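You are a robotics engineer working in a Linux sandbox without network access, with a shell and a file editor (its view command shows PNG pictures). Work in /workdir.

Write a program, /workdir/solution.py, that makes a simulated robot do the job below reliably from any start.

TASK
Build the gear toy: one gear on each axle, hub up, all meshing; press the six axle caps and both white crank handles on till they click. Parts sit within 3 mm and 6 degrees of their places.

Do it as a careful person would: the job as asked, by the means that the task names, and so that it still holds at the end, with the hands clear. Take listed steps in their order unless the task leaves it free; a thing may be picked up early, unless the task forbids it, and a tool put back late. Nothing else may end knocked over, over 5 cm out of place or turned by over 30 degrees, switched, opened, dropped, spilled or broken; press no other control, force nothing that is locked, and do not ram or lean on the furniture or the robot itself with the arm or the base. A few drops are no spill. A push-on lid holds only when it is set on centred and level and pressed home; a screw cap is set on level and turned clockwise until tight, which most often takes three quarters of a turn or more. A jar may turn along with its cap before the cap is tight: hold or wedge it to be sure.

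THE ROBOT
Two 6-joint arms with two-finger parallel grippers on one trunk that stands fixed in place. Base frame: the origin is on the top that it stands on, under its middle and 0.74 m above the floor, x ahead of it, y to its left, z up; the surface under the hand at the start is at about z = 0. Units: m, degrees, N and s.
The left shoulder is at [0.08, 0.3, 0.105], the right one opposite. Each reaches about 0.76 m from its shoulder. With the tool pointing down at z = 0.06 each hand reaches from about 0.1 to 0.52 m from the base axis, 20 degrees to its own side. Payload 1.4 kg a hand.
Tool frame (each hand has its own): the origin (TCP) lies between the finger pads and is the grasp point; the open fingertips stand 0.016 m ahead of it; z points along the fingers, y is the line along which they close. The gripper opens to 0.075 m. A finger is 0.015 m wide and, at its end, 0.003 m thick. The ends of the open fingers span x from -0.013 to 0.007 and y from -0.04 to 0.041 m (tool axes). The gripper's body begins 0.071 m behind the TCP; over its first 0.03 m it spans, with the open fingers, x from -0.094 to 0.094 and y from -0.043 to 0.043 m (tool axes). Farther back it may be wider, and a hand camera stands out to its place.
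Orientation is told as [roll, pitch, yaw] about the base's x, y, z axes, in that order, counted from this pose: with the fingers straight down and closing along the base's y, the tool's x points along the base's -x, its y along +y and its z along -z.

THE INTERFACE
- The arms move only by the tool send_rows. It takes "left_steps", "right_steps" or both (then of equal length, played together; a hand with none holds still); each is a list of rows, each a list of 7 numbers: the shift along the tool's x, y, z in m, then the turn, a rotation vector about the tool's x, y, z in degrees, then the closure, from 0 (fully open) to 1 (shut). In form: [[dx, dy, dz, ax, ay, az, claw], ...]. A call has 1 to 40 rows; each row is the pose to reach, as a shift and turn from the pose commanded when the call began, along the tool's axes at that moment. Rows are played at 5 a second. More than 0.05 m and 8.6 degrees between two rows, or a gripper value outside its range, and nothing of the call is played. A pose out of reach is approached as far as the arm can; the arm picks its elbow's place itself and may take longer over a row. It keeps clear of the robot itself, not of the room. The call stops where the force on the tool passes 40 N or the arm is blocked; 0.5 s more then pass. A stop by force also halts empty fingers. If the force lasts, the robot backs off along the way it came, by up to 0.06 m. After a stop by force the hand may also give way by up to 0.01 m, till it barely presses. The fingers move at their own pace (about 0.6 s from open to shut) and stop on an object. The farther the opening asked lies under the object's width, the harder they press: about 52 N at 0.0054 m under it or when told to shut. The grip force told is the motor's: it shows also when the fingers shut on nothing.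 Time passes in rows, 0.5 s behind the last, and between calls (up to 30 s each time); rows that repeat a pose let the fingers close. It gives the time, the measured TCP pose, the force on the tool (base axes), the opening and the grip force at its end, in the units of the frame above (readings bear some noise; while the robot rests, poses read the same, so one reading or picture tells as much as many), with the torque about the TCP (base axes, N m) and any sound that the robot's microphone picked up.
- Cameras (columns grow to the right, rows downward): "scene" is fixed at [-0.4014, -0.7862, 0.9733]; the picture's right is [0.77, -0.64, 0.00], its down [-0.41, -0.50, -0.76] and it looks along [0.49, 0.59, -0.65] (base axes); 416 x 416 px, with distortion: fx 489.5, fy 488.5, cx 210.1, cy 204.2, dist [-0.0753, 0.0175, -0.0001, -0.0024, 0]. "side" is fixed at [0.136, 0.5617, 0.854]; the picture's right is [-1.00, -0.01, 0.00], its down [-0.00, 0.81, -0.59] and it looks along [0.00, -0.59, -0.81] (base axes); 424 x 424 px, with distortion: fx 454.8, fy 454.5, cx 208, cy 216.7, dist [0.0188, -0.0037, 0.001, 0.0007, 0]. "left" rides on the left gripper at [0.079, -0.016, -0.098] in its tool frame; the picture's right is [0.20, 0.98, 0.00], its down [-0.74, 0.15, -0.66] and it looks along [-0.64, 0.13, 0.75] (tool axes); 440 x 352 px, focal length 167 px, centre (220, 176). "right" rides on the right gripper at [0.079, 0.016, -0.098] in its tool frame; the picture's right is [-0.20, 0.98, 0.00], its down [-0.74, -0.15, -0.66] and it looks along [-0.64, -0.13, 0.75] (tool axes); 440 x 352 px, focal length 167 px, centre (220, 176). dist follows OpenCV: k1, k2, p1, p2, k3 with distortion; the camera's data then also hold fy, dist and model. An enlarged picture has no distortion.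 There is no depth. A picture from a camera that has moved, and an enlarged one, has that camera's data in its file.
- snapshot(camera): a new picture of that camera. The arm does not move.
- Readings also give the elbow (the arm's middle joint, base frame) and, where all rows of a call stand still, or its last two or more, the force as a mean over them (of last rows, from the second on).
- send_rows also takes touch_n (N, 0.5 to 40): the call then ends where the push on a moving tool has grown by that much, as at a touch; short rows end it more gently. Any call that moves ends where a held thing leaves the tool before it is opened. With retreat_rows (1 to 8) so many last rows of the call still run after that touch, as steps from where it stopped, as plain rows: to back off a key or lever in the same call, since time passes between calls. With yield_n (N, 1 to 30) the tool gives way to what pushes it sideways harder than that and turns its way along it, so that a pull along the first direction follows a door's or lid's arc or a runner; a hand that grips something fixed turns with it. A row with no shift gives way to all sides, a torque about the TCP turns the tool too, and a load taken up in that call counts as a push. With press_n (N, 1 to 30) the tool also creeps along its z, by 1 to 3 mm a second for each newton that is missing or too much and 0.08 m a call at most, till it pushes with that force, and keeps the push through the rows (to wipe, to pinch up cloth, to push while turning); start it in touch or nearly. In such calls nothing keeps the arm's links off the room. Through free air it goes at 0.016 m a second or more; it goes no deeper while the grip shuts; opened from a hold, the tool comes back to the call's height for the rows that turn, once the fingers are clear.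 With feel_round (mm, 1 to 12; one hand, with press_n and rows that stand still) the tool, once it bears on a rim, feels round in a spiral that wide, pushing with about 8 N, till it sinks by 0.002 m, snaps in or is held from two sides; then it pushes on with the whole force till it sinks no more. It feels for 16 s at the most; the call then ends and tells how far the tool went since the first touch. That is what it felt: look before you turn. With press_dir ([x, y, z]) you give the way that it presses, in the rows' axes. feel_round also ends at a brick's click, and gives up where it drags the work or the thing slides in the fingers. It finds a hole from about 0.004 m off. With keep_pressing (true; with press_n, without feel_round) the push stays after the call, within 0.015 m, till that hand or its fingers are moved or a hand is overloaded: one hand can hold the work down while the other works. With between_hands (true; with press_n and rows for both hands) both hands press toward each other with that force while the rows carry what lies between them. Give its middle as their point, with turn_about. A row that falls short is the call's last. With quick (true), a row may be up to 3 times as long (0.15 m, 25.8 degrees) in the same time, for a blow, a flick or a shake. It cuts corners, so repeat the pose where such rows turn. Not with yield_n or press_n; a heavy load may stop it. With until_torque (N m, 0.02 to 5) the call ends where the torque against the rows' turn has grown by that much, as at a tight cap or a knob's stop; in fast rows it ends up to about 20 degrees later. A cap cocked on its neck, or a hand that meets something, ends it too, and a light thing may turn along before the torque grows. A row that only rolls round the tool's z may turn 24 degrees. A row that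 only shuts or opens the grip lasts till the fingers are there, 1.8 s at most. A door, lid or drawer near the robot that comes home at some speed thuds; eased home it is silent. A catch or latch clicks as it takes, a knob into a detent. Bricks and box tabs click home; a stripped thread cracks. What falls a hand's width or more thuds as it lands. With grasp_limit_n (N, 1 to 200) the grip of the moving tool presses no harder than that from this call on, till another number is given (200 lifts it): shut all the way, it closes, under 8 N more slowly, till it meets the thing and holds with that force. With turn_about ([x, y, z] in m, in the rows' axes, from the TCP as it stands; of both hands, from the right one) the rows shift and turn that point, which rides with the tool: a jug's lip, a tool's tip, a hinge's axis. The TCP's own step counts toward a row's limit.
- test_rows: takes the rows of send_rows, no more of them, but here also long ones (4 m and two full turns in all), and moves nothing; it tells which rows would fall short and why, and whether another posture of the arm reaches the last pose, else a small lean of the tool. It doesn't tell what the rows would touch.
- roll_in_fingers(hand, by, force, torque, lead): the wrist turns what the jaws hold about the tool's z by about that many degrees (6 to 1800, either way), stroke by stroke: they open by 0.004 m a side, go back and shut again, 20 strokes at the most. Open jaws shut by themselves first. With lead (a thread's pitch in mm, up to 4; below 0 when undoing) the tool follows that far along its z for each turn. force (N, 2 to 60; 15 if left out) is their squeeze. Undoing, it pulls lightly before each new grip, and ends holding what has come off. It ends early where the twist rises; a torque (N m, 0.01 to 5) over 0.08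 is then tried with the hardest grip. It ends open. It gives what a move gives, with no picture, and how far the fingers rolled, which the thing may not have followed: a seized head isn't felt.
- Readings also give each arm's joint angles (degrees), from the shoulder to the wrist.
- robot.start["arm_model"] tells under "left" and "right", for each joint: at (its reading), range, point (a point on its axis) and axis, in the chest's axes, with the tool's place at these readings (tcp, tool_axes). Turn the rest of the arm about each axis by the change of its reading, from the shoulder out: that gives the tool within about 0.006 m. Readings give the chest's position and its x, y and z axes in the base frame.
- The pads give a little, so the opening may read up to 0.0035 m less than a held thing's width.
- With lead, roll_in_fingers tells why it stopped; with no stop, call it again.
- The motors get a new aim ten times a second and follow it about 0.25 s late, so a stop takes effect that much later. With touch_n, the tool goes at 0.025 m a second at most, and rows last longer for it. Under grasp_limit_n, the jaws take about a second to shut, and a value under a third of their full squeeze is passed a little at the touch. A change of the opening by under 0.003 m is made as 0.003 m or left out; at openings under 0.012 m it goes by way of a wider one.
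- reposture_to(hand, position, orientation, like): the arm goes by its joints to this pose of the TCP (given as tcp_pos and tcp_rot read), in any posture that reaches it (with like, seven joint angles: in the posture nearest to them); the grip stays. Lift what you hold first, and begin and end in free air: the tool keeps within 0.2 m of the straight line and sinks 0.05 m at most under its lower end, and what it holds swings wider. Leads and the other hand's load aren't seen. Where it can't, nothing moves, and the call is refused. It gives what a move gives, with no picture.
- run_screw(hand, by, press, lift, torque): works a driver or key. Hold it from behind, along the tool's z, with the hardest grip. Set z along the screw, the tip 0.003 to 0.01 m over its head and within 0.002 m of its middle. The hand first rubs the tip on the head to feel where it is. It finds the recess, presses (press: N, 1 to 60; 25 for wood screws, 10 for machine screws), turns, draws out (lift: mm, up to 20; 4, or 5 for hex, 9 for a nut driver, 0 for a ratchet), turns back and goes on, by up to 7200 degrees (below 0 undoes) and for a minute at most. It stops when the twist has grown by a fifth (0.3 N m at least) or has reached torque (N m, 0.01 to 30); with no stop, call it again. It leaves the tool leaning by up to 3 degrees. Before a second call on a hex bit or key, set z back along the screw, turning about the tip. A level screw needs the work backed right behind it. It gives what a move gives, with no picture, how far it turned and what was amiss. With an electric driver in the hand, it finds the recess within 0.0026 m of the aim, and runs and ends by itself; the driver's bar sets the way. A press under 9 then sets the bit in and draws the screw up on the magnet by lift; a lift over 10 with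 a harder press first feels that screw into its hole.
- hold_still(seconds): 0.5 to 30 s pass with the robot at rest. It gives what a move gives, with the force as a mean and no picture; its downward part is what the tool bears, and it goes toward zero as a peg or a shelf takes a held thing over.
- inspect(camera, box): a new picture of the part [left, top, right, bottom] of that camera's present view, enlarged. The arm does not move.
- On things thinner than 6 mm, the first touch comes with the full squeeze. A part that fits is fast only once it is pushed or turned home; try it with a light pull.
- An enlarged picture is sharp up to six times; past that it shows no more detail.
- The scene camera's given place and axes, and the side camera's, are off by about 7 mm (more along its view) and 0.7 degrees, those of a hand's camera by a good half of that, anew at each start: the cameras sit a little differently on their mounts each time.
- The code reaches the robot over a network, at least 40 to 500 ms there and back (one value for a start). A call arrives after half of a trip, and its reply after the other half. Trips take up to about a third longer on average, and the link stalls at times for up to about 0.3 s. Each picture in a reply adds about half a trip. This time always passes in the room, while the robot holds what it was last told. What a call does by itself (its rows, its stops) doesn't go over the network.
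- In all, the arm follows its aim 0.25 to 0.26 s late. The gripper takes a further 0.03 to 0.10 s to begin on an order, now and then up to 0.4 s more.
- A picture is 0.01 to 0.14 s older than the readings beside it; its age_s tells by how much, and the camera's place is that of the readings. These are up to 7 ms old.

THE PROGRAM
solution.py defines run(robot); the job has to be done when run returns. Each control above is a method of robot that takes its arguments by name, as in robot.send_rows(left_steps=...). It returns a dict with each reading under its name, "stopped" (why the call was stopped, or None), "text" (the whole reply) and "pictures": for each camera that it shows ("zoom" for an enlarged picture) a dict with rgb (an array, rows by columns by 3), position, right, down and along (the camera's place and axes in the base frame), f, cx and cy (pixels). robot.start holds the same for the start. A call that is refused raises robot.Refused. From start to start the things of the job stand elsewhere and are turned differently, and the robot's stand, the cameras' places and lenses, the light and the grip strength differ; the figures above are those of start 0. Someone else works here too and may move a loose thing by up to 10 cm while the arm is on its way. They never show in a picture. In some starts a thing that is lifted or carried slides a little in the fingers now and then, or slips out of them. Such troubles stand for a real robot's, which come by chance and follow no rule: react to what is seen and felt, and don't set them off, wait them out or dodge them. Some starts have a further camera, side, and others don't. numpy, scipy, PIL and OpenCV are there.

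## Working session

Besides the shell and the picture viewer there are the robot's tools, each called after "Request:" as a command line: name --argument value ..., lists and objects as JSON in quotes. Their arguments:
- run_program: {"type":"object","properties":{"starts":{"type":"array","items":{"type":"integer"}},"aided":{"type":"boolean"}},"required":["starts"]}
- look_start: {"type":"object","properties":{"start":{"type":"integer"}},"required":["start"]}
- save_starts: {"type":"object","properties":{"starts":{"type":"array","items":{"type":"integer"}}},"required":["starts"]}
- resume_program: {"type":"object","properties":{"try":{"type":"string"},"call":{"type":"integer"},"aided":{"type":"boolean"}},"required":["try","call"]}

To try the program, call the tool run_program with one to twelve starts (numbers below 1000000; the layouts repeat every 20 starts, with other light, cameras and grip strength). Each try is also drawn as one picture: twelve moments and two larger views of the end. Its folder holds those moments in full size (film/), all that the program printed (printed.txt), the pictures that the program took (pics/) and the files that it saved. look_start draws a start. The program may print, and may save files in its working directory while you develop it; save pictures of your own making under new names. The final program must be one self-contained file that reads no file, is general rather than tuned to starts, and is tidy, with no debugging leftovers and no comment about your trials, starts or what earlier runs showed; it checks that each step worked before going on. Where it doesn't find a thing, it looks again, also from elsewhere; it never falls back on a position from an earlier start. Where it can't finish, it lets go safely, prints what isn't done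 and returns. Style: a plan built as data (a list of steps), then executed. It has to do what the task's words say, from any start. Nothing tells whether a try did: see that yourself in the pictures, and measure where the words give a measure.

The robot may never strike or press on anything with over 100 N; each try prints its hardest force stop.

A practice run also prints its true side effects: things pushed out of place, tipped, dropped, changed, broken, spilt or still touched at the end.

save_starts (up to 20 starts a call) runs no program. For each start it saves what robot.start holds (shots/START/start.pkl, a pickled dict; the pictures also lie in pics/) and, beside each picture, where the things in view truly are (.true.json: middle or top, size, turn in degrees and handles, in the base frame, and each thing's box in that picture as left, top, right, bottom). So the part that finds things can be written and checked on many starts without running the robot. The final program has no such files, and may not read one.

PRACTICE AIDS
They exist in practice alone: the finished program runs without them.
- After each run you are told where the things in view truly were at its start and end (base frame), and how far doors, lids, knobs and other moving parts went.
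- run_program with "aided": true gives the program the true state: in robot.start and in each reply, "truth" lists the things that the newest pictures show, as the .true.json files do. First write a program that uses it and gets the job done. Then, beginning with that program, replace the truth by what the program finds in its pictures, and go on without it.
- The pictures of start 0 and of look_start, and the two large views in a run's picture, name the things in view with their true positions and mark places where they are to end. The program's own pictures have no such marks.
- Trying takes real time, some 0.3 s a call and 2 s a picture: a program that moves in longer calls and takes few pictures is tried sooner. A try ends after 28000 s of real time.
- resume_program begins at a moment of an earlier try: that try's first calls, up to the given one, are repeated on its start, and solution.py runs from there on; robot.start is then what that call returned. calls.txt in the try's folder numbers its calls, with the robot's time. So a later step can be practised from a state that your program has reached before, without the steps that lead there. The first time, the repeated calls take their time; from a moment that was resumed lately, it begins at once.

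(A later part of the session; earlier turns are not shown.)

```bash
cd /workdir/runs; ls -d 0{09,10,11,12,13,14,16}_start* | wc -l; grep -A1 "left the tool" */notes.txt | grep "TROUBLE" | cut -c1-130; grep "TROUBLE.*\(not in the fingers\|left the fingers\|not show in\)" */notes.txt | cut -c1-150;  f(){ awk -v a=$2 -v b=$3 '$1>=a && $1<=b' 016_start$1/notes.txt | grep -v "settle\|  base\|press \|  test\|flat" | cut -c1-190; echo; }; f 18 765 800 | head -24; f 18 935 965 | head -24
```

```text
36
014_start13/notes.txt-1531  1528 TROUBLE the left arm was stopped
014_start18/notes.txt- 257   280 TROUBLE the left arm was stopped
014_start4/notes.txt- 814   851 TROUBLE the right arm was stopped
016_start18/notes.txt- 774  1113 TROUBLE crank handle at axle 3 the right arm was stopped
016_start18/notes.txt- 942  1425 TROUBLE crank handle at axle 6 the left arm was stopped
 766  1093   examine crank handle 0.79 0.76 [499.46 -49.48  18.66] [ 0.24 -0.97  0.04] True
 767  1093  take right [ 1.62 -0.11  1.41] 0.26 22.00 tool z [-0.16  0.66 -0.74] cost 2.56 sag -2.50
 768  1098  down [ 0.11 -0.07  0.93]
 769  1100  grip 12.40 42.20
 771  1102   load 0.70 37.84 12.40 [-0.44 -0.24  0.2   0.16 -0.74  0.16]
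 772  1102 leave right layover [252. -84.   9.] [0. 0. 1.] tool z [ 0.55 -0.46 -0.7 ] cost 2.62
 774  1113 TEXT send_rows ['heard: thud', 'stopped in row 40 (right hand): the held thing left the tool; the commanded pose is now the measured one'] ['heard']
 774  1113 STOP stopped in row 40 (right hand): the held thing left the tool; the commanded pose is now the measured one 
 774  1113 TROUBLE crank handle at axle 3 the right arm was stopped
 785  1119   examine crank handle 0.91 0.86 [ 265.4  -104.24   16.83] [-0.96 -0.27  0.03] True
 785  1119 found crank handle [ 265.4  -104.24   16.83] [-0.96 -0.27  0.03]
 785  1119 route crank handle at axle 3 [8.18 8.52] direct [23.26 55.99] from [ 265.4  -104.24   16.83] [-0.96 -0.27  0.03]
 792  1146   examine crank handle 0.87 0.80 [ 264.96 -104.47   18.37] [-0.96 -0.28  0.02] True
 793  1146  take left [ 21.3    1.61 -24.21] 4.76 22.00 tool z [ 0.57  0.16 -0.81] cost 2.58 sag -2.50
 796  1152   examine crank handle 0.85 0.82 [ 266.57 -103.12   18.19] [-0.96 -0.28  0.03] True
 797  1152  take left [-0.76  0.39 -0.98] 0.11 22.00 tool z [ 0.56  0.17 -0.81] cost 2.39 sag -2.25
 798  1156  short 2.78
 799  1158  down [ 0.55 -0.8   0.3 ]
 800  1160  grip 12.60 51.20

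 935  1415  short 1.75
 936  1416  down [-0.58  0.2  -0.35]
 937  1418  grip 43.00 59.60
 939  1421   load 0.62 67.09 43.00 [ 0.85  0.11 -0.68 -0.59  0.    0.25]
 940  1421 leave left layover [267.2   99.2   15.72] [-0.71 -0.71  0.02] tool z [ 0.1  -0.14 -0.98] cost 0.02
 942  1425 TEXT send_rows ['stopped in row 13 (left hand): the held thing left the tool; the commanded pose is now the measured one'] []
 942  1425 STOP stopped in row 13 (left hand): the held thing left the tool; the commanded pose is now the measured one 
 942  1425 TROUBLE crank handle at axle 6 the left arm was stopped
 954  1436   examine crank handle 0.47 0.34 [ 223.49 -236.37   33.44] [ 0.05  0.98 -0.21] False
 956  1436   examine crank handle 0.51 0.38 [ 232.86 -294.19    6.27] [ 0.03  0.98 -0.22] False
 958  1436   examine crank handle 0.47 0.39 [ 224.24 -243.35   30.22] [ 0.05  0.98 -0.21] False
 960  1436   examine crank handle 0.52 0.39 [ 233.97 -302.9     2.52] [ 0.03  0.97 -0.24] False
 961  1436   examine crank handle 0.86 0.80 [260.65  78.85  16.75] [-0.69 -0.72  0.03] True
 961  1436 found crank handle [260.65  78.85  16.75] [-0.69 -0.72  0.03]
 961  1436 route crank handle at axle 6 [16.91   inf] direct [16.91   inf] from [260.65  78.85  16.75] [-0.69 -0.72  0.03]
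```

Request:
run_program --starts '[20,22,24,26,27,30,37,39,21,25,32,35]' --aided true

```text
start 20: the program ran to its end; ended at 1229 s after 932 calls; force stops 0; side effects: none; picture: runs/017_start20/film.png
truly, at the start (base frame, m): gear toy base middle [0.34, -0.04, 0.037], turned -90.0 degrees; toy gear middle [0.425, -0.328, 0.022], turned 0.0 degrees; toy gear middle [0.275, 0.17, 0.022], turned -40.0 degrees; toy gear middle [0.266, -0.251, 0.022], turned -24.0 degrees; toy gear middle [0.397, 0.285, 0.022], turned -106.0 degrees; toy gear middle [0.255, -0.361, 0.022], turned 138.0 degrees; toy gear middle [0.3, 0.27, 0.022], turned 160.0 degrees; axle cap middle [0.212, 0.226, 0.016], turned 139.0 degrees; axle cap middle [0.152, 0.049, 0.007], turned -131.0 degrees; axle cap middle [0.093, 0.009, 0.007], turned 107.0 degrees; axle cap middle [0.113, -0.109, 0.007], turned 41.0 degrees; axle cap middle [0.043, -0.152, 0.007], turned 62.0 degrees; axle cap middle [0.132, 0.013, 0.007], turned 53.0 degrees; crank handle middle [0.541, -0.192, 0.007], turned 155.0 degrees; crank handle middle [0.42, -0.252, 0.016], turned 103.0 degrees; folded red t-shirt middle [0.28, 0.485, 0.031], turned -89.0 degrees
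truly, at the end (base frame, m): gear toy base middle [0.34, -0.04, 0.037], turned -90.0 degrees; toy gear middle [0.352, 0.069, 0.044], turned 48.0 degrees; toy gear middle [0.327, 0.023, 0.044], turned -62.0 degrees; toy gear middle [0.344, -0.014, 0.044], turned 6.0 degrees; toy gear middle [0.323, -0.066, 0.044], turned 170.0 degrees; toy gear middle [0.346, -0.114, 0.044], turned -169.0 degrees; toy gear middle [0.324, -0.157, 0.044], turned 115.0 degrees; axle cap middle [0.322, -0.066, 0.065], turned 80.0 degrees; axle cap middle [0.344, -0.014, 0.065], turned -159.0 degrees; axle cap middle [0.327, 0.023, 0.065], turned -144.0 degrees; axle cap middle [0.324, -0.157, 0.065], turned -8.0 degrees; axle cap middle [0.345, -0.114, 0.065], turned -43.0 degrees; axle cap middle [0.352, 0.07, 0.065], turned -145.0 degrees; crank handle middle [0.366, 0.085, 0.065], turned -151.0 degrees; crank handle middle [0.302, -0.063, 0.065], turned 166.0 degrees; folded red t-shirt middle [0.28, 0.485, 0.031], turned -89.0 degrees
result 11111111111111 troubles 1 cpu 116

start 22: the program ran to its end; ended at 1032 s after 789 calls; force stops 0; side effects: none; picture: runs/017_start22/film.png
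truly, at the start (base frame, m): gear toy base middle [0.34, -0.04, 0.037], turned -90.0 degrees; toy gear middle [0.489, -0.3, 0.02], turned -95.0 degrees; toy gear middle [0.3, 0.161, 0.022], turned -153.0 degrees; toy gear middle [0.275, -0.26, 0.022], turned 10.0 degrees; toy gear middle [0.401, 0.282, 0.022], turned 91.0 degrees; toy gear middle [0.231, -0.359, 0.022], turned 111.0 degrees; toy gear middle [0.284, 0.322, 0.022], turned -12.0 degrees; axle cap middle [0.189, 0.095, 0.016], turned 175.0 degrees; axle cap middle [0.221, 0.229, 0.016], turned -83.0 degrees; axle cap middle [0.185, -0.113, 0.016], turned 30.0 degrees; axle cap middle [0.203, -0.053, 0.016], turned -32.0 degrees; axle cap middle [0.24, -0.078, 0.016], turned -75.0 degrees; axle cap middle [0.157, -0.204, 0.012], turned 89.0 degrees; crank handle middle [0.547, 0.035, 0.007], turned -179.0 degrees; crank handle middle [0.435, 0.099, 0.016], turned -132.0 degrees; folded red t-shirt middle [0.28, 0.485, 0.031], turned -89.0 degrees
truly, at the end (base frame, m): gear toy base middle [0.34, -0.04, 0.037], turned -90.0 degrees; toy gear middle [0.351, 0.07, 0.044], turned -77.0 degrees; toy gear middle [0.327, 0.023, 0.044], turned -143.0 degrees; toy gear middle [0.343, -0.014, 0.044], turned 32.0 degrees; toy gear middle [0.322, -0.067, 0.044], turned 87.0 degrees; toy gear middle [0.345, -0.114, 0.044], turned 114.0 degrees; toy gear middle [0.324, -0.158, 0.044], turned -89.0 degrees; axle cap middle [0.343, -0.014, 0.065], turned -164.0 degrees; axle cap middle [0.327, 0.023, 0.065], turned -60.0 degrees; axle cap middle [0.322, -0.067, 0.065], turned 13.0 degrees; axle cap middle [0.324, -0.157, 0.065], turned -62.0 degrees; axle cap middle [0.345, -0.114, 0.065], turned -95.0 degrees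; axle cap middle [0.352, 0.069, 0.065], turned -96.0 degrees; crank handle middle [0.356, 0.049, 0.065], turned 33.0 degrees; crank handle middle [0.323, -0.045, 0.065], turned 116.0 degrees; folded red t-shirt middle [0.28, 0.485, 0.031], turned -89.0 degrees
result 11111111111111 troubles 0 cpu 82

start 24: the program ran to its end; ended at 1056 s after 877 calls; force stops 0; side effects: none; picture: runs/017_start24/film.png
truly, at the start (base frame, m): gear toy base middle [0.439, -0.087, 0.036], turned -179.0 degrees; toy gear middle [0.417, -0.302, 0.022], turned 89.0 degrees; toy gear middle [0.316, 0.172, 0.022], turned -27.0 degrees; toy gear middle [0.325, -0.21, 0.022], turned 10.0 degrees; toy gear middle [0.428, 0.273, 0.022], turned 3.0 degrees; toy gear middle [0.264, -0.284, 0.022], turned 2.0 degrees; toy gear middle [0.422, 0.382, 0.022], turned 178.0 degrees; axle cap middle [0.219, 0.134, 0.016], turned 1.0 degrees; axle cap middle [0.227, 0.25, 0.016], turned 175.0 degrees; axle cap middle [0.168, -0.049, 0.007], turned -28.0 degrees; axle cap middle [0.231, 0.003, 0.016], turned 71.0 degrees; axle cap middle [0.245, -0.065, 0.016], turned -113.0 degrees; axle cap middle [0.293, 0.009, 0.016], turned -179.0 degrees; crank handle middle [0.548, 0.05, 0.007], turned 1.0 degrees; crank handle middle [0.379, -0.184, 0.016], turned -167.0 degrees; blue t-shirt middle [0.364, -0.533, 0.032], its own corners (two of the hem, then the upper outer ends) [[0.359, -0.454, 0.001], [0.369, -0.526, 0.001], [0.266, -0.583, 0.001], [0.441, -0.478, 0.001]], the middle of its top edge [0.342, -0.617, 0.005], 20% lying open
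truly, at the end (base frame, m): gear toy base middle [0.439, -0.087, 0.036], turned -179.0 degrees; toy gear middle [0.549, -0.097, 0.042], turned 99.0 degrees; toy gear middle [0.502, -0.073, 0.042], turned -56.0 degrees; toy gear middle [0.466, -0.091, 0.043], turned 37.0 degrees; toy gear middle [0.412, -0.07, 0.043], turned -35.0 degrees; toy gear middle [0.366, -0.093, 0.044], turned -5.0 degrees; toy gear middle [0.322, -0.073, 0.044], turned 104.0 degrees; axle cap middle [0.466, -0.09, 0.064], turned -50.0 degrees; axle cap middle [0.549, -0.097, 0.063], turned 89.0 degrees; axle cap middle [0.322, -0.073, 0.065], turned -48.0 degrees; axle cap middle [0.502, -0.073, 0.063], turned 35.0 degrees; axle cap middle [0.366, -0.093, 0.065], turned -132.0 degrees; axle cap middle [0.413, -0.07, 0.064], turned 160.0 degrees; crank handle middle [0.546, -0.076, 0.063], turned -64.0 degrees; crank handle middle [0.43, -0.082, 0.064], turned -131.0 degrees; folded red t-shirt middle [0.33, 0.535, 0.031], turned -89.0 degrees
result 11111111111111 troubles 1 cpu 84

start 26: the program ran to its end; ended at 973 s after 811 calls; force stops 0; side effects: none; picture: runs/017_start26/film.png
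truly, at the start (base frame, m): gear toy base middle [0.39, 0.01, 0.037], turned -90.0 degrees; toy gear middle [0.469, -0.282, 0.022], turned -127.0 degrees; toy gear middle [0.524, 0.147, 0.022], turned 98.0 degrees; toy gear middle [0.515, -0.166, 0.022], turned -120.0 degrees; toy gear middle [0.425, 0.339, 0.022], turned 86.0 degrees; toy gear middle [0.282, -0.295, 0.022], turned -162.0 degrees; toy gear middle [0.33, 0.324, 0.022], turned -82.0 degrees; axle cap middle [0.217, 0.117, 0.016], turned 10.0 degrees; axle cap middle [0.217, 0.244, 0.016], turned 156.0 degrees; axle cap middle [0.222, -0.156, 0.016], turned 70.0 degrees; axle cap middle [0.159, -0.003, 0.007], turned -102.0 degrees; axle cap middle [0.203, 0.032, 0.007], turned -120.0 degrees; axle cap middle [0.157, -0.12, 0.007], turned 101.0 degrees; crank handle middle [0.566, -0.063, 0.007], turned 154.0 degrees; crank handle middle [0.508, 0.045, 0.016], turned 70.0 degrees; blue t-shirt middle [0.364, -0.533, 0.032], its own corners (two of the hem, then the upper outer ends) [[0.359, -0.454, 0.001], [0.369, -0.526, 0.001], [0.266, -0.583, 0.001], [0.441, -0.478, 0.001]], the middle of its top edge [0.342, -0.617, 0.005], 20% lying open
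truly, at the end (base frame, m): gear toy base middle [0.39, 0.01, 0.037], turned -90.0 degrees; toy gear middle [0.402, 0.12, 0.044], turned -98.0 degrees; toy gear middle [0.377, 0.073, 0.044], turned 78.0 degrees; toy gear middle [0.394, 0.036, 0.044], turned -86.0 degrees; toy gear middle [0.372, -0.016, 0.044], turned -12.0 degrees; toy gear middle [0.395, -0.064, 0.044], turned -134.0 degrees; toy gear middle [0.374, -0.107, 0.044], turned -141.0 degrees; axle cap middle [0.394, 0.036, 0.065], turned 21.0 degrees; axle cap middle [0.377, 0.073, 0.065], turned 117.0 degrees; axle cap middle [0.374, -0.107, 0.065], turned 59.0 degrees; axle cap middle [0.395, -0.064, 0.065], turned -131.0 degrees; axle cap middle [0.402, 0.119, 0.065], turned -150.0 degrees; axle cap middle [0.372, -0.016, 0.065], turned 81.0 degrees; crank handle middle [0.399, 0.099, 0.065], turned 145.0 degrees; crank handle middle [0.393, -0.021, 0.065], turned 134.0 degrees; folded red t-shirt middle [0.33, 0.535, 0.031], turned -89.0 degrees
result 11111111111111 troubles 0 cpu 78

start 27: the program ran to its end; ended at 1104 s after 823 calls; force stops 0; side effects: none; picture: runs/017_start27/film.png
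truly, at the start (base frame, m): gear toy base middle [0.34, 0.01, 0.037], turned -90.0 degrees; toy gear middle [0.396, -0.288, 0.022], turned 119.0 degrees; toy gear middle [0.275, 0.22, 0.022], turned -40.0 degrees; toy gear middle [0.467, -0.192, 0.022], turned 179.0 degrees; toy gear middle [0.395, 0.367, 0.022], turned -79.0 degrees; toy gear middle [0.283, -0.314, 0.022], turned 7.0 degrees; toy gear middle [0.398, 0.244, 0.022], turned -146.0 degrees; axle cap middle [0.125, 0.066, 0.007], turned 17.0 degrees; axle cap middle [0.196, 0.27, 0.016], turned 72.0 degrees; axle cap middle [0.183, 0.015, 0.016], turned -57.0 degrees; axle cap middle [0.089, -0.049, 0.007], turned 38.0 degrees; axle cap middle [0.221, 0.054, 0.016], turned 95.0 degrees; axle cap middle [0.151, -0.123, 0.007], turned 23.0 degrees; crank handle middle [0.532, 0.203, 0.007], turned 5.0 degrees; crank handle middle [0.497, 0.055, 0.007], turned -14.0 degrees; blue t-shirt middle [0.314, -0.533, 0.032], its own corners (two of the hem, then the upper outer ends) [[0.309, -0.454, 0.001], [0.319, -0.526, 0.001], [0.216, -0.583, 0.001], [0.391, -0.478, 0.001]], the middle of its top edge [0.292, -0.617, 0.005], 20% lying open
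truly, at the end (base frame, m): gear toy base middle [0.34, 0.01, 0.037], turned -90.0 degrees; toy gear middle [0.352, 0.12, 0.044], turned -176.0 degrees; toy gear middle [0.327, 0.073, 0.044], turned -55.0 degrees; toy gear middle [0.344, 0.037, 0.044], turned -148.0 degrees; toy gear middle [0.323, -0.016, 0.044], turned 172.0 degrees; toy gear middle [0.345, -0.063, 0.044], turned 42.0 degrees; toy gear middle [0.324, -0.108, 0.044], turned 169.0 degrees; axle cap middle [0.345, -0.064, 0.065], turned -25.0 degrees; axle cap middle [0.344, 0.036, 0.065], turned 93.0 degrees; axle cap middle [0.324, -0.107, 0.065], turned -86.0 degrees; axle cap middle [0.352, 0.12, 0.065], turned 155.0 degrees; axle cap middle [0.322, -0.016, 0.065], turned 105.0 degrees; axle cap middle [0.327, 0.073, 0.065], turned 69.0 degrees; crank handle middle [0.301, -0.013, 0.065], turned 64.0 degrees; crank handle middle [0.331, 0.118, 0.065], turned -47.0 degrees; blue t-shirt middle [0.314, -0.533, 0.032], its own corners (two of the hem, then the upper outer ends) [[0.309, -0.454, 0.001], [0.319, -0.526, 0.001], [0.216, -0.583, 0.001], [0.391, -0.478, 0.001]], the middle of its top edge [0.292, -0.617, 0.005], 20% lying open
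result 11111111111111 troubles 1 cpu 84

start 30: the program ran to its end; ended at 974 s after 820 calls; force stops 0; side effects: none; picture: runs/017_start30/film.png
truly, at the start (base frame, m): gear toy base middle [0.342, -0.031, 0.037], turned -90.0 degrees; toy gear middle [0.397, -0.266, 0.022], turned -90.0 degrees; toy gear middle [0.451, 0.107, 0.022], turned 161.0 degrees; toy gear middle [0.277, -0.251, 0.022], turned 10.0 degrees; toy gear middle [0.453, 0.274, 0.022], turned 61.0 degrees; toy gear middle [0.276, -0.328, 0.022], turned 119.0 degrees; toy gear middle [0.314, 0.202, 0.022], turned 64.0 degrees; axle cap middle [0.153, 0.092, 0.007], turned -127.0 degrees; axle cap middle [0.231, 0.261, 0.016], turned 79.0 degrees; axle cap middle [0.193, -0.069, 0.016], turned 69.0 degrees; axle cap middle [0.132, -0.111, 0.007], turned 13.0 degrees; axle cap middle [0.233, -0.07, 0.016], turned 82.0 degrees; axle cap middle [0.216, -0.212, 0.016], turned -19.0 degrees; crank handle middle [0.459, 0.179, 0.016], turned 43.0 degrees; crank handle middle [0.493, -0.1, 0.007], turned 17.0 degrees; folded red t-shirt middle [0.28, 0.485, 0.031], turned -89.0 degrees
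truly, at the end (base frame, m): gear toy base middle [0.342, -0.031, 0.037], turned -90.0 degrees; toy gear middle [0.353, 0.079, 0.044], turned -77.0 degrees; toy gear middle [0.329, 0.032, 0.044], turned 126.0 degrees; toy gear middle [0.345, -0.005, 0.044], turned 31.0 degrees; toy gear middle [0.324, -0.058, 0.044], turned -8.0 degrees; toy gear middle [0.347, -0.105, 0.044], turned 150.0 degrees; toy gear middle [0.326, -0.149, 0.044], turned 16.0 degrees; axle cap middle [0.354, 0.078, 0.065], turned -167.0 degrees; axle cap middle [0.329, 0.032, 0.065], turned 78.0 degrees; axle cap middle [0.324, -0.058, 0.065], turned 52.0 degrees; axle cap middle [0.326, -0.149, 0.065], turned -38.0 degrees; axle cap middle [0.347, -0.105, 0.065], turned 63.0 degrees; axle cap middle [0.345, -0.005, 0.065], turned 29.0 degrees; crank handle middle [0.345, -0.061, 0.065], turned 45.0 degrees; crank handle middle [0.359, 0.058, 0.065], turned -56.0 degrees; folded red t-shirt middle [0.28, 0.485, 0.031], turned -89.0 degrees
result 11111111111111 troubles 0 cpu 83

start 37: the program ran to its end; ended at 1130 s after 793 calls; force stops 0; side effects: none; picture: runs/017_start37/film.png
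truly, at the start (base frame, m): gear toy base middle [0.403, -0.08, 0.037], turned -90.0 degrees; toy gear middle [0.486, -0.369, 0.022], turned -3.0 degrees; toy gear middle [0.34, 0.131, 0.022], turned -40.0 degrees; toy gear middle [0.383, -0.292, 0.022], turned -94.0 degrees; toy gear middle [0.477, 0.25, 0.022], turned 168.0 degrees; toy gear middle [0.329, -0.508, 0.013], turned -179.0 degrees; toy gear middle [0.363, 0.261, 0.022], turned 77.0 degrees; axle cap middle [0.146, 0.036, 0.007], turned 45.0 degrees; axle cap middle [0.161, -0.03, 0.007], turned 65.0 degrees; axle cap middle [0.255, -0.093, 0.016], turned -4.0 degrees; axle cap middle [0.301, -0.171, 0.016], turned -69.0 degrees; axle cap middle [0.156, -0.126, 0.007], turned -106.0 degrees; axle cap middle [0.168, -0.188, 0.007], turned 153.0 degrees; crank handle middle [0.491, -0.088, 0.016], turned 86.0 degrees; crank handle middle [0.508, -0.295, 0.016], turned -77.0 degrees; folded red t-shirt middle [0.33, 0.435, 0.031], turned -89.0 degrees
truly, at the end (base frame, m): gear toy base middle [0.403, -0.08, 0.037], turned -90.0 degrees; toy gear middle [0.416, 0.029, 0.044], turned 70.0 degrees; toy gear middle [0.391, -0.017, 0.044], turned -63.0 degrees; toy gear middle [0.407, -0.054, 0.044], turned -57.0 degrees; toy gear middle [0.386, -0.107, 0.044], turned 131.0 degrees; toy gear middle [0.408, -0.154, 0.044], turned -137.0 degrees; toy gear middle [0.387, -0.197, 0.044], turned 38.0 degrees; axle cap middle [0.407, -0.054, 0.065], turned 6.0 degrees; axle cap middle [0.408, -0.154, 0.065], turned 15.0 degrees; axle cap middle [0.391, -0.017, 0.065], turned -13.0 degrees; axle cap middle [0.385, -0.106, 0.065], turned -71.0 degrees; axle cap middle [0.386, -0.197, 0.065], turned -144.0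 degrees; axle cap middle [0.416, 0.03, 0.065], turned -167.0 degrees; crank handle middle [0.423, 0.049, 0.065], turned 119.0 degrees; crank handle middle [0.372, -0.09, 0.065], turned -172.0 degrees; folded red t-shirt middle [0.33, 0.435, 0.031], turned -89.0 degrees
result 11111111111111 troubles 1 cpu 68

start 39: the program ran to its end; ended at 962 s after 804 calls; force stops 0; side effects: none; picture: runs/017_start39/film.png
truly, at the start (base frame, m): gear toy base middle [0.34, 0.06, 0.037], turned -90.0 degrees; toy gear middle [0.379, -0.273, 0.022], turned -59.0 degrees; toy gear middle [0.275, 0.27, 0.022], turned -40.0 degrees; toy gear middle [0.275, -0.16, 0.022], turned 10.0 degrees; toy gear middle [0.445, 0.3, 0.022], turned -8.0 degrees; toy gear middle [0.243, -0.315, 0.022], turned -4.0 degrees; toy gear middle [0.349, 0.407, 0.022], turned -107.0 degrees; axle cap middle [0.188, 0.324, 0.016], turned 30.0 degrees; axle cap middle [0.111, 0.129, 0.007], turned 10.0 degrees; axle cap middle [0.22, -0.114, 0.016], turned -176.0 degrees; axle cap middle [0.104, 0.008, 0.007], turned -64.0 degrees; axle cap middle [0.192, 0.098, 0.016], turned 157.0 degrees; axle cap middle [0.154, -0.013, 0.007], turned 101.0 degrees; crank handle middle [0.465, 0.184, 0.016], turned 177.0 degrees; crank handle middle [0.463, -0.148, 0.015], turned -112.0 degrees; blue t-shirt middle [0.314, -0.483, 0.032], its own corners (two of the hem, then the upper outer ends) [[0.309, -0.404, 0.001], [0.319, -0.476, 0.001], [0.216, -0.533, 0.001], [0.391, -0.428, 0.001]], the middle of its top edge [0.292, -0.567, 0.005], 20% lying open
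truly, at the end (base frame, m): gear toy base middle [0.34, 0.06, 0.037], turned -90.0 degrees; toy gear middle [0.351, 0.17, 0.044], turned 10.0 degrees; toy gear middle [0.327, 0.124, 0.044], turned -62.0 degrees; toy gear middle [0.343, 0.086, 0.044], turned 37.0 degrees; toy gear middle [0.322, 0.034, 0.044], turned -54.0 degrees; toy gear middle [0.345, -0.013, 0.044], turned 83.0 degrees; toy gear middle [0.325, -0.057, 0.044], turned -168.0 degrees; axle cap middle [0.344, 0.086, 0.065], turned 31.0 degrees; axle cap middle [0.322, 0.034, 0.065], turned 29.0 degrees; axle cap middle [0.327, 0.123, 0.065], turned -113.0 degrees; axle cap middle [0.345, -0.014, 0.065], turned 176.0 degrees; axle cap middle [0.352, 0.17, 0.065], turned 145.0 degrees; crank handle middle [0.335, 0.017, 0.065], turned 124.0 degrees; crank handle middle [0.372, 0.173, 0.065], turned -103.0 degrees; blue t-shirt middle [0.314, -0.483, 0.032], its own corners (two of the hem, then the upper outer ends) [[0.309, -0.404, 0.001], [0.319, -0.476, 0.001], [0.216, -0.533, 0.001], [0.391, -0.428, 0.001]], the middle of its top edge [0.292, -0.567, 0.005], 20% lying open; folded red t-shirt middle [0.28, 0.585, 0.031], turned -89.0 degrees
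result 11111111111111 troubles 0 cpu 89

start 21: the program ran to its end; ended at 1004 s after 907 calls; force stops 0; side effects: none; picture: runs/017_start21/film.png
truly, at the start (base frame, m): gear toy base middle [0.34, 0.06, 0.037], turned -90.0 degrees; toy gear middle [0.441, -0.235, 0.022], turned 127.0 degrees; toy gear middle [0.314, 0.266, 0.022], turned 39.0 degrees; toy gear middle [0.275, -0.16, 0.022], turned 10.0 degrees; toy gear middle [0.389, 0.414, 0.022], turned -179.0 degrees; toy gear middle [0.338, -0.34, 0.018], turned -152.0 degrees; toy gear middle [0.27, 0.365, 0.022], turned -126.0 degrees; axle cap middle [0.199, 0.261, 0.016], turned 77.0 degrees; axle cap middle [0.125, 0.219, 0.007], turned 30.0 degrees; axle cap middle [0.125, 0.015, 0.007], turned 161.0 degrees; axle cap middle [0.232, -0.026, 0.016], turned 88.0 degrees; axle cap middle [0.183, -0.07, 0.016], turned 43.0 degrees; axle cap middle [0.195, -0.027, 0.016], turned -141.0 degrees; crank handle middle [0.464, 0.065, 0.016], turned 20.0 degrees; crank handle middle [0.543, 0.0, 0.007], turned -3.0 degrees; blue t-shirt middle [0.314, -0.483, 0.032], its own corners (two of the hem, then the upper outer ends) [[0.309, -0.404, 0.001], [0.319, -0.476, 0.001], [0.216, -0.533, 0.001], [0.391, -0.428, 0.001]], the middle of its top edge [0.292, -0.567, 0.005], 20% lying open
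truly, at the end (base frame, m): gear toy base middle [0.34, 0.06, 0.037], turned -90.0 degrees; toy gear middle [0.352, 0.17, 0.044], turned -157.0 degrees; toy gear middle [0.327, 0.123, 0.044], turned -15.0 degrees; toy gear middle [0.344, 0.086, 0.044], turned 35.0 degrees; toy gear middle [0.323, 0.033, 0.044], turned 126.0 degrees; toy gear middle [0.346, -0.013, 0.044], turned -64.0 degrees; toy gear middle [0.324, -0.058, 0.044], turned 168.0 degrees; axle cap middle [0.327, 0.123, 0.065], turned 27.0 degrees; axle cap middle [0.352, 0.17, 0.065], turned -88.0 degrees; axle cap middle [0.322, 0.034, 0.065], turned -178.0 degrees; axle cap middle [0.344, 0.086, 0.065], turned 111.0 degrees; axle cap middle [0.346, -0.014, 0.065], turned 21.0 degrees; axle cap middle [0.324, -0.057, 0.065], turned -161.0 degrees; crank handle middle [0.31, 0.051, 0.065], turned -116.0 degrees; crank handle middle [0.332, 0.161, 0.065], turned 105.0 degrees; blue t-shirt middle [0.314, -0.483, 0.032], its own corners (two of the hem, then the upper outer ends) [[0.309, -0.404, 0.001], [0.319, -0.476, 0.001], [0.216, -0.533, 0.001], [0.391, -0.428, 0.001]], the middle of its top edge [0.292, -0.567, 0.005], 20% lying open
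result 11111111111111 troubles 1 cpu 94

start 25: the program ran to its end; ended at 1210 s after 918 calls; force stops 0; side effects: none; picture: runs/017_start25/film.png
truly, at the start (base frame, m): gear toy base middle [0.34, -0.04, 0.037], turned -90.0 degrees; toy gear middle [0.416, -0.387, 0.022], turned 11.0 degrees; toy gear middle [0.482, -0.018, 0.02], turned -127.0 degrees; toy gear middle [0.404, -0.259, 0.022], turned 10.0 degrees; toy gear middle [0.483, 0.224, 0.02], turned 173.0 degrees; toy gear middle [0.241, -0.396, 0.022], turned 169.0 degrees; toy gear middle [0.354, 0.304, 0.022], turned 151.0 degrees; axle cap middle [0.184, 0.193, 0.016], turned -33.0 degrees; axle cap middle [0.111, 0.086, 0.007], turned 145.0 degrees; axle cap middle [0.134, -0.12, 0.007], turned -112.0 degrees; axle cap middle [0.241, -0.136, 0.016], turned -103.0 degrees; axle cap middle [0.195, -0.005, 0.016], turned 110.0 degrees; axle cap middle [0.2, -0.195, 0.016], turned -71.0 degrees; crank handle middle [0.491, 0.143, 0.011], turned -72.0 degrees; crank handle middle [0.465, -0.122, 0.016], turned -178.0 degrees; folded red t-shirt middle [0.28, 0.485, 0.031], turned -89.0 degrees
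truly, at the end (base frame, m): gear toy base middle [0.34, -0.04, 0.037], turned -90.0 degrees; toy gear middle [0.352, 0.069, 0.044], turned 73.0 degrees; toy gear middle [0.327, 0.023, 0.044], turned -158.0 degrees; toy gear middle [0.344, -0.014, 0.044], turned 36.0 degrees; toy gear middle [0.323, -0.067, 0.044], turned 126.0 degrees; toy gear middle [0.345, -0.114, 0.044], turned -134.0 degrees; toy gear middle [0.324, -0.158, 0.044], turned 115.0 degrees; axle cap middle [0.327, 0.023, 0.065], turned 6.0 degrees; axle cap middle [0.322, -0.066, 0.065], turned 106.0 degrees; axle cap middle [0.352, 0.07, 0.065], turned -165.0 degrees; axle cap middle [0.344, -0.014, 0.065], turned -94.0 degrees; axle cap middle [0.345, -0.114, 0.065], turned 68.0 degrees; axle cap middle [0.324, -0.157, 0.065], turned -111.0 degrees; crank handle middle [0.358, 0.09, 0.065], turned -4.0 degrees; crank handle middle [0.31, -0.049, 0.065], turned -156.0 degrees; folded red t-shirt middle [0.28, 0.485, 0.031], turned -89.0 degrees
result 11111111111111 troubles 1 cpu 120

start 32: the program ran to its end; ended at 1635 s after 1091 calls; force stops 0; side effects: none; picture: runs/017_start32/film.png
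truly, at the start (base frame, m): gear toy base middle [0.34, -0.04, 0.037], turned -90.0 degrees; toy gear middle [0.487, -0.305, 0.02], turned -38.0 degrees; toy gear middle [0.29, 0.161, 0.022], turned 58.0 degrees; toy gear middle [0.302, -0.247, 0.022], turned 10.0 degrees; toy gear middle [0.39, 0.2, 0.022], turned 60.0 degrees; toy gear middle [0.274, -0.456, 0.013], turned 93.0 degrees; toy gear middle [0.328, 0.316, 0.022], turned 92.0 degrees; axle cap middle [0.231, 0.143, 0.016], turned 71.0 degrees; axle cap middle [0.173, 0.097, 0.016], turned -121.0 degrees; axle cap middle [0.18, -0.228, 0.016], turned -43.0 degrees; axle cap middle [0.133, -0.076, 0.007], turned 102.0 degrees; axle cap middle [0.135, -0.138, 0.007], turned -105.0 degrees; axle cap middle [0.124, -0.003, 0.009], turned -100.0 degrees; crank handle middle [0.489, -0.076, 0.011], turned 91.0 degrees; crank handle middle [0.462, -0.211, 0.016], turned 127.0 degrees; folded red t-shirt middle [0.28, 0.485, 0.031], turned -89.0 degrees
truly, at the end (base frame, m): gear toy base middle [0.34, -0.04, 0.037], turned -90.0 degrees; toy gear middle [0.351, 0.07, 0.044], turned 12.0 degrees; toy gear middle [0.327, 0.023, 0.044], turned 25.0 degrees; toy gear middle [0.343, -0.013, 0.044], turned 37.0 degrees; toy gear middle [0.322, -0.066, 0.044], turned -12.0 degrees; toy gear middle [0.345, -0.113, 0.044], turned 154.0 degrees; toy gear middle [0.324, -0.157, 0.044], turned 38.0 degrees; axle cap middle [0.322, -0.066, 0.065], turned 29.0 degrees; axle cap middle [0.324, -0.157, 0.065], turned -163.0 degrees; axle cap middle [0.345, -0.114, 0.065], turned -83.0 degrees; axle cap middle [0.327, 0.023, 0.065], turned 164.0 degrees; axle cap middle [0.352, 0.07, 0.065], turned -144.0 degrees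; axle cap middle [0.343, -0.014, 0.065], turned -173.0 degrees; crank handle middle [0.372, 0.074, 0.065], turned 84.0 degrees; crank handle middle [0.343, -0.071, 0.065], turned 95.0 degrees; folded red t-shirt middle [0.28, 0.485, 0.031], turned -89.0 degrees
result 11111111111111 troubles 2 cpu 179

start 35: the program ran to its end; ended at 2543 s after 1625 calls; force stops 0; side effects: none; picture: runs/017_start35/film.png
truly, at the start (base frame, m): gear toy base middle [0.389, 0.069, 0.037], turned -91.0 degrees; toy gear middle [0.423, -0.259, 0.022], turned 25.0 degrees; toy gear middle [0.327, 0.279, 0.022], turned -41.0 degrees; toy gear middle [0.32, -0.15, 0.022], turned 9.0 degrees; toy gear middle [0.515, 0.376, 0.022], turned 166.0 degrees; toy gear middle [0.302, -0.292, 0.022], turned 15.0 degrees; toy gear middle [0.326, 0.415, 0.022], turned -128.0 degrees; axle cap middle [0.243, 0.271, 0.016], turned 86.0 degrees; axle cap middle [0.182, 0.221, 0.007], turned -1.0 degrees; axle cap middle [0.192, -0.047, 0.009], turned 81.0 degrees; axle cap middle [0.183, -0.015, 0.007], turned -43.0 degrees; axle cap middle [0.255, -0.013, 0.016], turned -26.0 degrees; axle cap middle [0.28, 0.029, 0.016], turned -76.0 degrees; crank handle middle [0.397, 0.275, 0.016], turned -30.0 degrees; crank handle middle [0.533, -0.039, 0.007], turned 1.0 degrees; blue t-shirt middle [0.364, -0.483, 0.032], its own corners (two of the hem, then the upper outer ends) [[0.359, -0.404, 0.001], [0.369, -0.476, 0.001], [0.266, -0.533, 0.001], [0.441, -0.428, 0.001]], the middle of its top edge [0.342, -0.567, 0.005], 20% lying open
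truly, at the end (base frame, m): gear toy base middle [0.389, 0.069, 0.037], turned -91.0 degrees; toy gear middle [0.402, 0.178, 0.044], turned 65.0 degrees; toy gear middle [0.377, 0.133, 0.044], turned -61.0 degrees; toy gear middle [0.393, 0.095, 0.044], turned 34.0 degrees; toy gear middle [0.371, 0.043, 0.044], turned 124.0 degrees; toy gear middle [0.393, -0.005, 0.044], turned 45.0 degrees; toy gear middle [0.371, -0.048, 0.044], turned 166.0 degrees; axle cap middle [0.371, 0.043, 0.065], turned 34.0 degrees; axle cap middle [0.402, 0.178, 0.065], turned -161.0 degrees; axle cap middle [0.393, 0.095, 0.065], turned 5.0 degrees; axle cap middle [0.377, 0.132, 0.065], turned -15.0 degrees; axle cap middle [0.371, -0.048, 0.065], turned -44.0 degrees; axle cap middle [0.393, -0.005, 0.065], turned -64.0 degrees; crank handle middle [0.359, 0.06, 0.065], turned -134.0 degrees; crank handle middle [0.532, -0.039, 0.007], turned 166.0 degrees; blue t-shirt middle [0.364, -0.483, 0.032], its own corners (two of the hem, then the upper outer ends) [[0.359, -0.404, 0.001], [0.369, -0.476, 0.001], [0.266, -0.533, 0.001], [0.441, -0.428, 0.001]], the middle of its top edge [0.342, -0.567, 0.005], 20% lying open
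result 11111111111110 troubles 20 cpu 324
```

```bash
cd /workdir/runs; for s in 20 24 27 37 21 25 32; do echo "== $s"; grep "TROUBLE\|STOP" 017_start$s/notes.txt | cut -c1-170; done; f(){ awk -v a=$2 -v b=$3 '$1>=a && $1<=b' 017_start$1/notes.txt | grep -v "settle\|  base\|press \|  test\|flat\|examine" | cut -c1-150; echo; }; ls 017_start35/ck | tail -2; f 35 $(ls 017_start35/ck | grep step13 | cut -c1-4 | sed 's/^0//') 2000 | grep -v "take" | head -70
```

```text
== 20
 697   860 TROUBLE axle cap at axle 6 the right arm finds no free way
== 24
 219   214 TROUBLE orange gear at axle 2 the orange gear is no longer where it was
== 27
 475   590 TROUBLE axle cap at axle 3 the axle cap does not show in the fingers
== 37
 319   417 TROUBLE yellow gear at axle 5 the yellow gear is no longer where it was
== 21
 695   708 TROUBLE axle cap at axle 6 the left hand finds no way to go on
== 25
 175   166 TROUBLE purple gear at axle 1 the purple gear is no longer where it was
== 32
 627   843 TROUBLE axle cap at axle 5 the fingers do not get down around the axle cap
 829  1192 TROUBLE axle cap at axle 6 the right arm finds no free way
0943_step13.pkl
1621_end.pkl
 943  1342 MOUNTED crank handle at axle 3 1
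 943  1342 route crank handle at axle 6 [18.05 12.6 ] direct [inf inf] from [529.8  -31.11   6.22] [ 0.22 -0.95 -0.22]
 963  1376  short 9.48
 964  1378  down [0.42 2.41 8.73]
 965  1381 TROUBLE crank handle at axle 6 the fingers do not get down around the crank handle
 967  1386 route crank handle at axle 6 [20.75 26.74] direct [  inf 48.43] from [529.92 -29.32   7.13] [-0.06 -1.    0.02]
 983  1412  short 10.79
 984  1414  down [ 2.65 -4.23 10.67]
 985  1417 TROUBLE crank handle at axle 6 the fingers do not get down around the crank handle
 987  1422 route crank handle at axle 6 [25.31 15.71] direct [  inf 44.99] from [533.05 -29.56   6.66] [-0.06 -1.    0.02]
1021  1480  short 10.55
1022  1482  down [2.31 3.28 9.35]
1023  1485 TROUBLE crank handle at axle 6 the fingers do not get down around the crank handle
1025  1490 route crank handle at axle 6 [40.28 38.5 ] direct [   inf 105.21] from [526.89 -30.41   6.57] [-0.06 -1.    0.02]
1043  1510 found crank handle [536.1  -37.96  -2.66] [-0.17 -0.97  0.2 ]
1043  1510 route crank handle at axle 6 [13.24  8.76] direct [  inf 31.08] from [536.1  -37.96  -2.66] [-0.17 -0.97  0.2 ]
1082  1595  short 10.79
1083  1597  down [ 1.33  2.02 10.88]
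1084  1600 TROUBLE crank handle at axle 6 the fingers do not get down around the crank handle
1086  1605 route crank handle at axle 6 [  inf 40.98] direct [inf inf] from [525.99 -29.86   5.41] [-0.02 -1.    0.02]
1114  1653  short 9.98
1115  1654  down [2.76 3.77 9.9 ]
1116  1658 TROUBLE crank handle at axle 6 the fingers do not get down around the crank handle
1118  1662 route crank handle at axle 6 [40.51 42.41] direct [   inf 110.18] from [526.67 -29.54   6.58] [-0.05 -1.    0.02]
1144  1706  short 10.91
1145  1707  down [ 2.71 -2.25 10.69]
1146  1710 TROUBLE crank handle at axle 6 the fingers do not get down around the crank handle
1148  1715 route crank handle at axle 6 [45.43 33.39] direct [  inf 54.74] from [529.51 -29.02   6.85] [-0.02 -1.    0.02]
1168  1736 found crank handle [535.09 -26.26  -2.67] [ 0.18 -0.95 -0.25]
1168  1736 route crank handle at axle 6 [13.57 13.07] direct [inf inf] from [535.09 -26.26  -2.67] [ 0.18 -0.95 -0.25]
1187  1773  short 10.53
1188  1774  down [ 4.22  3.06 10.18]
1189  1778 TROUBLE crank handle at axle 6 the fingers do not get down around the crank handle
1191  1782 route crank handle at axle 6 [  inf 40.99] direct [  inf 75.69] from [526.31 -29.94   5.65] [-0.02 -1.    0.02]
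1227  1834  short 9.60
1228  1836  down [1.05 1.58 9.64]
1229  1839 TROUBLE crank handle at axle 6 the fingers do not get down around the crank handle
1231  1844 route crank handle at axle 6 [46.2  43.04] direct [  inf 77.55] from [526.68 -29.57   6.99] [-0.05 -1.    0.03]
1253  1883  short 9.72
1254  1884  down [0.98 1.5  9.72]
1255  1888 TROUBLE crank handle at axle 6 the fingers do not get down around the crank handle
1257  1892 route crank handle at axle 6 [46.65 44.16] direct [  inf 78.03] from [526.88 -28.71   6.02] [-0.05 -1.    0.02]
1273  1908 found crank handle [527.8  -29.48   6.51] [-0.04 -1.    0.01]
1273  1908 route crank handle at axle 6 [41.95 39.98] direct [  inf 73.85] from [527.8  -29.48   6.51] [-0.04 -1.    0.01]
1285  1935  short 10.43
1286  1936  down [ 2.53  2.48 10.26]
1287  1940 TROUBLE crank handle at axle 6 the fingers do not get down around the crank handle
1289  1945 route crank handle at axle 6 [45.69 46.52] direct [  inf 81.98] from [526.62 -30.21   5.48] [-0.04 -1.    0.02]
1315  1989  short 10.26
1316  1991  down [ 2.27 -2.01 10.21]
1317  1994 TROUBLE crank handle at axle 6 the fingers do not get down around the crank handle
1319  1999 route crank handle at axle 6 [38.11 32.96] direct [  inf 64.23] from [530.46 -29.58   8.33] [-0.04 -1.    0.02]
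1350  2054  short 9.51
1351  2055  down [1.09 0.83 9.38]
1352  2058 TROUBLE crank handle at axle 6 the fingers do not get down around the crank handle
1354  2063 route crank handle at axle 6 [52.53 48.4 ] direct [  inf 83.05] from [526.95 -28.45   6.29] [-0.04 -1.    0.02]
1372  2084 found crank handle [535.84 -38.32  -2.56] [-0.18 -0.97  0.18]
1372  2084 route crank handle at axle 6 [13.56  8.95] direct [  inf 32.01] from [535.84 -38.32  -2.56] [-0.18 -0.97  0.18]
1419  2180  short 8.05
1420  2182  down [1.6  3.08 7.75]
1421  2185 TROUBLE crank handle at axle 6 the fingers do not get down around the crank handle
1423  2190 route crank handle at axle 6 [51.7  54.56] direct [   inf 120.28] from [526.7  -29.12   8.67] [-0.04 -1.   -0.02]
1443  2223  short 10.52
1444  2225  down [ 2.53 -1.52 10.08]
1445  2228 TROUBLE crank handle at axle 6 the fingers do not get down around the crank handle
1447  2233 route crank handle at axle 6 [43.88 32.79] direct [  inf 63.96] from [530.52 -29.72   8.68] [-0.04 -1.    0.02]
1462  2260 TROUBLE crank handle at axle 6 the crank handle is no longer where it was
1471  2267 found crank handle [526.93 -29.58   5.23] [-0.05 -1.    0.03]
1471  2267 route crank handle at axle 6 [55.03 46.33] direct [ inf 80.2] from [526.93 -29.58   5.23] [-0.05 -1.    0.03]
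1508  2336  short 10.24
```

```bash
cd /workdir/runs; f(){ awk -v a=$2 -v b=$3 '$1>=a && $1<=b' 017_start$1/notes.txt | grep -v "settle\|  base\|press \|flat" | awk '/  test/{n++; if(n>2) next} !/  test/{n=0} {print}' | cut -c1-250; echo; }; f 20 655 702; f 32 785 835; f 27 462 500 | head -24; f 21 678 705
```

```text
 657   816   examine axle cap 0.66 0.92 [128.45   8.79  10.53] [-0.01  0.   -1.  ] True
 658   816  take right [-18.6    0.25 -12.36] 4.28 27.20 tool z [ 0.1   0.6  -0.79] cost 1.40 sag -4.00
 660   819   examine axle cap 0.69 0.97 [127.84   8.66  10.45] [-0.01 -0.   -1.  ] True
 661   819  take right [-0.33  1.11 -0.38] 0.33 27.20 tool z [ 0.1  0.6 -0.8] cost 1.35 sag -3.75
 662   822  down [-2.97 -1.53 -2.3 ]
 663   824  grip 17.30 51.60
 665   826   load 0.58 72.86 17.30 [ 0.24  0.35  0.58 -0.42  1.28  0.33]
 666   826 leave right layover [ 208.49 -196.49   20.83] [-0.66  0.66 -0.34] tool z [-0.18  0.61 -0.78] cost 1.32
 669   836   load 0.57 71.33 17.30 [ 0.39 -0.13 -0.47  4.17 -0.91  5.11]
 671   841  put 5.00 3.31
 677   848   examine axle cap 0.72 1.03 [ 204.3  -182.6    22.56] [-0.73  0.57 -0.37] True
 677   848 route axle cap at axle 6 [7.28 7.07] direct [inf inf] from [ 204.3  -182.6    22.56] [-0.73  0.57 -0.37]
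 678   848   test right hand would fall short: row 12, 13, 14, 15, 16, 17, 18, 19, 20, 21, 22, 23, 24, 25, 26, 27, 28, 29, 30, 31, 32 (row 12: the arm would meet the robot's body; short by 0.002 m and 3.0 degrees; another posture of the arm reaches t
 680   860   test right hand would fall short: row 17, 18, 19, 20, 21, 22, 23, 24, 25, 26, 27, 28, 29, 30, 31, 32, 33, 34, 35, 36, 37, 38, 39, 40 (row 17: the arm would meet the robot's body; short by 0.002 m and 4.0 degrees; another posture of the a
 697   860 TROUBLE axle cap at axle 6 the right arm finds no free way
 699   868 route axle cap at axle 6 [8.28 9.54] direct [inf inf] from [ 204.3  -182.6    22.56] [-0.73  0.57 -0.37]

 786  1143   examine axle cap 0.63 0.99 [200.67  13.32  19.1 ] [-0.01  0.   -1.  ] True
 787  1143  take right [-3.69 -1.35 -1.41] 0.39 27.20 tool z [ 0.35  0.62 -0.71] cost 1.88 sag -3.50
 790  1148   examine axle cap 0.62 0.96 [200.95  12.91  19.02] [-0.  0. -1.] True
 791  1148  take right [-1.14  0.92 -0.32] 0.20 27.20 tool z [ 0.35  0.62 -0.71] cost 1.85 sag -3.50
 792  1152  down [-1.04 -0.7  -0.09]
 793  1154  grip 17.30 53.10
 795  1156   load 0.58 71.12 17.30 [ 0.32  0.64 -1.79 -0.   -1.11  0.  ]
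 796  1156 leave right layover [ 208.49 -196.49   20.83] [-0.66  0.66 -0.34] tool z [-0.16  0.49 -0.86] cost 1.01
 799  1166   load 0.57 67.45 17.30 [-2.4  -0.77  3.78  0.02  1.22 -1.77]
 801  1171  put 5.00 -0.86
 807  1178   examine axle cap 0.71 1.13 [ 202.16 -193.01   22.86] [-0.61  0.65 -0.45] True
 807  1178 route axle cap at axle 6 [7.4  7.35] direct [inf inf] from [ 202.16 -193.01   22.86] [-0.61  0.65 -0.45]
 808  1178   test right hand would fall short: row 17, 18, 19, 20, 21, 22, 23, 24, 25, 26, 27, 28, 29, 30, 31 (row 17: the arm would meet the robot's body; short by 0.004 m and 10.0 degrees; another posture of the arm reaches the last pose)
 810  1192   test right hand would fall short: row 19, 20, 21, 22, 23, 24, 25, 26, 27, 28, 29, 30, 31, 32, 33, 34, 35, 36, 37, 38, 39, 40 (row 19: the arm would meet the robot's body; short by 0.002 m and 4.0 degrees; another posture of the arm reach
 829  1192 TROUBLE axle cap at axle 6 the right arm finds no free way
 831  1204 route axle cap at axle 6 [ 8.4  12.24] direct [inf inf] from [ 202.16 -193.01   22.86] [-0.61  0.65 -0.45]

 464   577   examine axle cap 0.72 1.07 [216.01  57.87  19.12] [0.01 0.01 1.  ] True
 465   577  take left [ -7.54  -0.43 -17.  ] 3.72 27.20 tool z [ 0.06 -0.12 -0.99] cost 0.55 sag -3.50
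 467   580   examine axle cap 0.63 0.92 [217.54  57.64  17.56] [ 0.01 -0.    1.  ] True
 468   580  take left [ 0.93 -1.58 -1.46] 0.74 27.20 tool z [ 0.06 -0.11 -0.99] cost 0.43 sag -2.00
 470   582   examine axle cap 0.62 0.92 [217.34  58.14  18.36] [ 0.01 -0.    1.  ] True
 471   582  take left [0.48 0.63 2.21] 0.58 27.20 tool z [ 0.05 -0.11 -0.99] cost 0.47 sag -2.75
 472   586  down [ 0.08  0.07 -0.24]
 473   588  grip 17.20 51.70
 475   590   load 0.34 18.44 17.20 [-1.25 -0.1   1.65  0.21  0.34 -0.14]
 475   590 TROUBLE axle cap at axle 3 the axle cap does not show in the fingers
 478   595 leave left layover [204.  96.   9.] [0. 0. 1.] tool z [ 0.06 -0.11 -0.99] cost 0.01
 481   598   load 0.40 22.12 17.20 [-1.4  -0.09  1.87 -0.11  0.16 -2.77]
 483   604  put 5.00 0.95
 488   610   examine axle cap 0.66 0.93 [202.54  96.18  17.62] [ 0.01 -0.    1.  ] True
 488   610 route axle cap at axle 3 [0.16 0.19] direct [0.16 0.19] from [202.54  96.18  17.62] [ 0.01 -0.    1.  ]
 493   616   examine axle cap 0.70 0.99 [202.86  96.32  17.27] [ 0.01 -0.    1.  ] True
 494   616  take left [ -7.14   0.61 -18.36] 4.28 27.20 tool z [ 0.05 -0.11 -0.99] cost 0.56 sag -1.50
 496   618   examine axle cap 0.62 0.91 [202.67  97.44  18.45] [ 0.01 -0.    1.  ] True
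 497   618  take left [-0.06 -0.08  1.09] 0.54 27.20 tool z [ 0.06 -0.11 -0.99] cost 0.49 sag -2.75
 498   622  down [-0.29  0.21  0.24]
 499   624  grip 17.40 51.70

 683   702   examine axle cap 0.38 0.14 [ 324.9  -100.25   35.97] [ 0.    1.   -0.05] False
 685   702   examine axle cap 0.40 0.56 [137.87 202.02  15.42] [0.   0.06 1.  ] True
 685   702 found axle cap [137.87 202.02  15.42] [0.   0.06 1.  ]
 685   702 route axle cap at axle 6 [0.28 3.17] direct [0.28 3.17] from [137.87 202.02  15.42] [0.   0.06 1.  ]
 688   708   test left hand would fall short: row 40 (row 40: the arm would meet the robot's body; short by 0.028 m and 0.0 degrees; no clear posture reaches the last pose from here; it does with the tool turned by [-12.0, 9.0, -1.0] degrees about th
 689   708   test left hand would fall short: row 40 (row 40: the arm would meet the robot's body; short by 0.028 m and 0.0 degrees; no clear posture reaches the last pose from here; it does with the tool turned by [5.0, 14.0, -2.0] degrees about the
 695   708 TROUBLE axle cap at axle 6 the left hand finds no way to go on
 696   710 route axle cap at axle 6 [2.45 4.17] direct [2.45 4.17] from [137.87 202.02  15.42] [0.   0.06 1.  ]
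 697   710   test left hand would fall short: row 40 (row 40: the arm would meet the robot's body; short by 0.004 m and 0.0 degrees; no clear posture reaches the last pose from here; it does with the tool turned by [5.0, 14.0, 2.0] degrees about the 
 698   710   test left hand would fall short: row 36, 37, 38, 39, 40 (row 36: the arm would meet the robot's body; short by 0.004 m and 2.0 degrees; no clear posture reaches the last pose from here; it does with the tool turned by [7.0, 12.0, -7.0] d
 704   715   examine axle cap 0.66 1.04 [137.73 215.77   9.38] [ 0.01 -0.01  1.  ] True
 705   715  take left [  1.82 -16.3  -18.76] 12.56 27.20 tool z [-0.13 -0.04 -0.99] cost 0.95 sag -2.75
```

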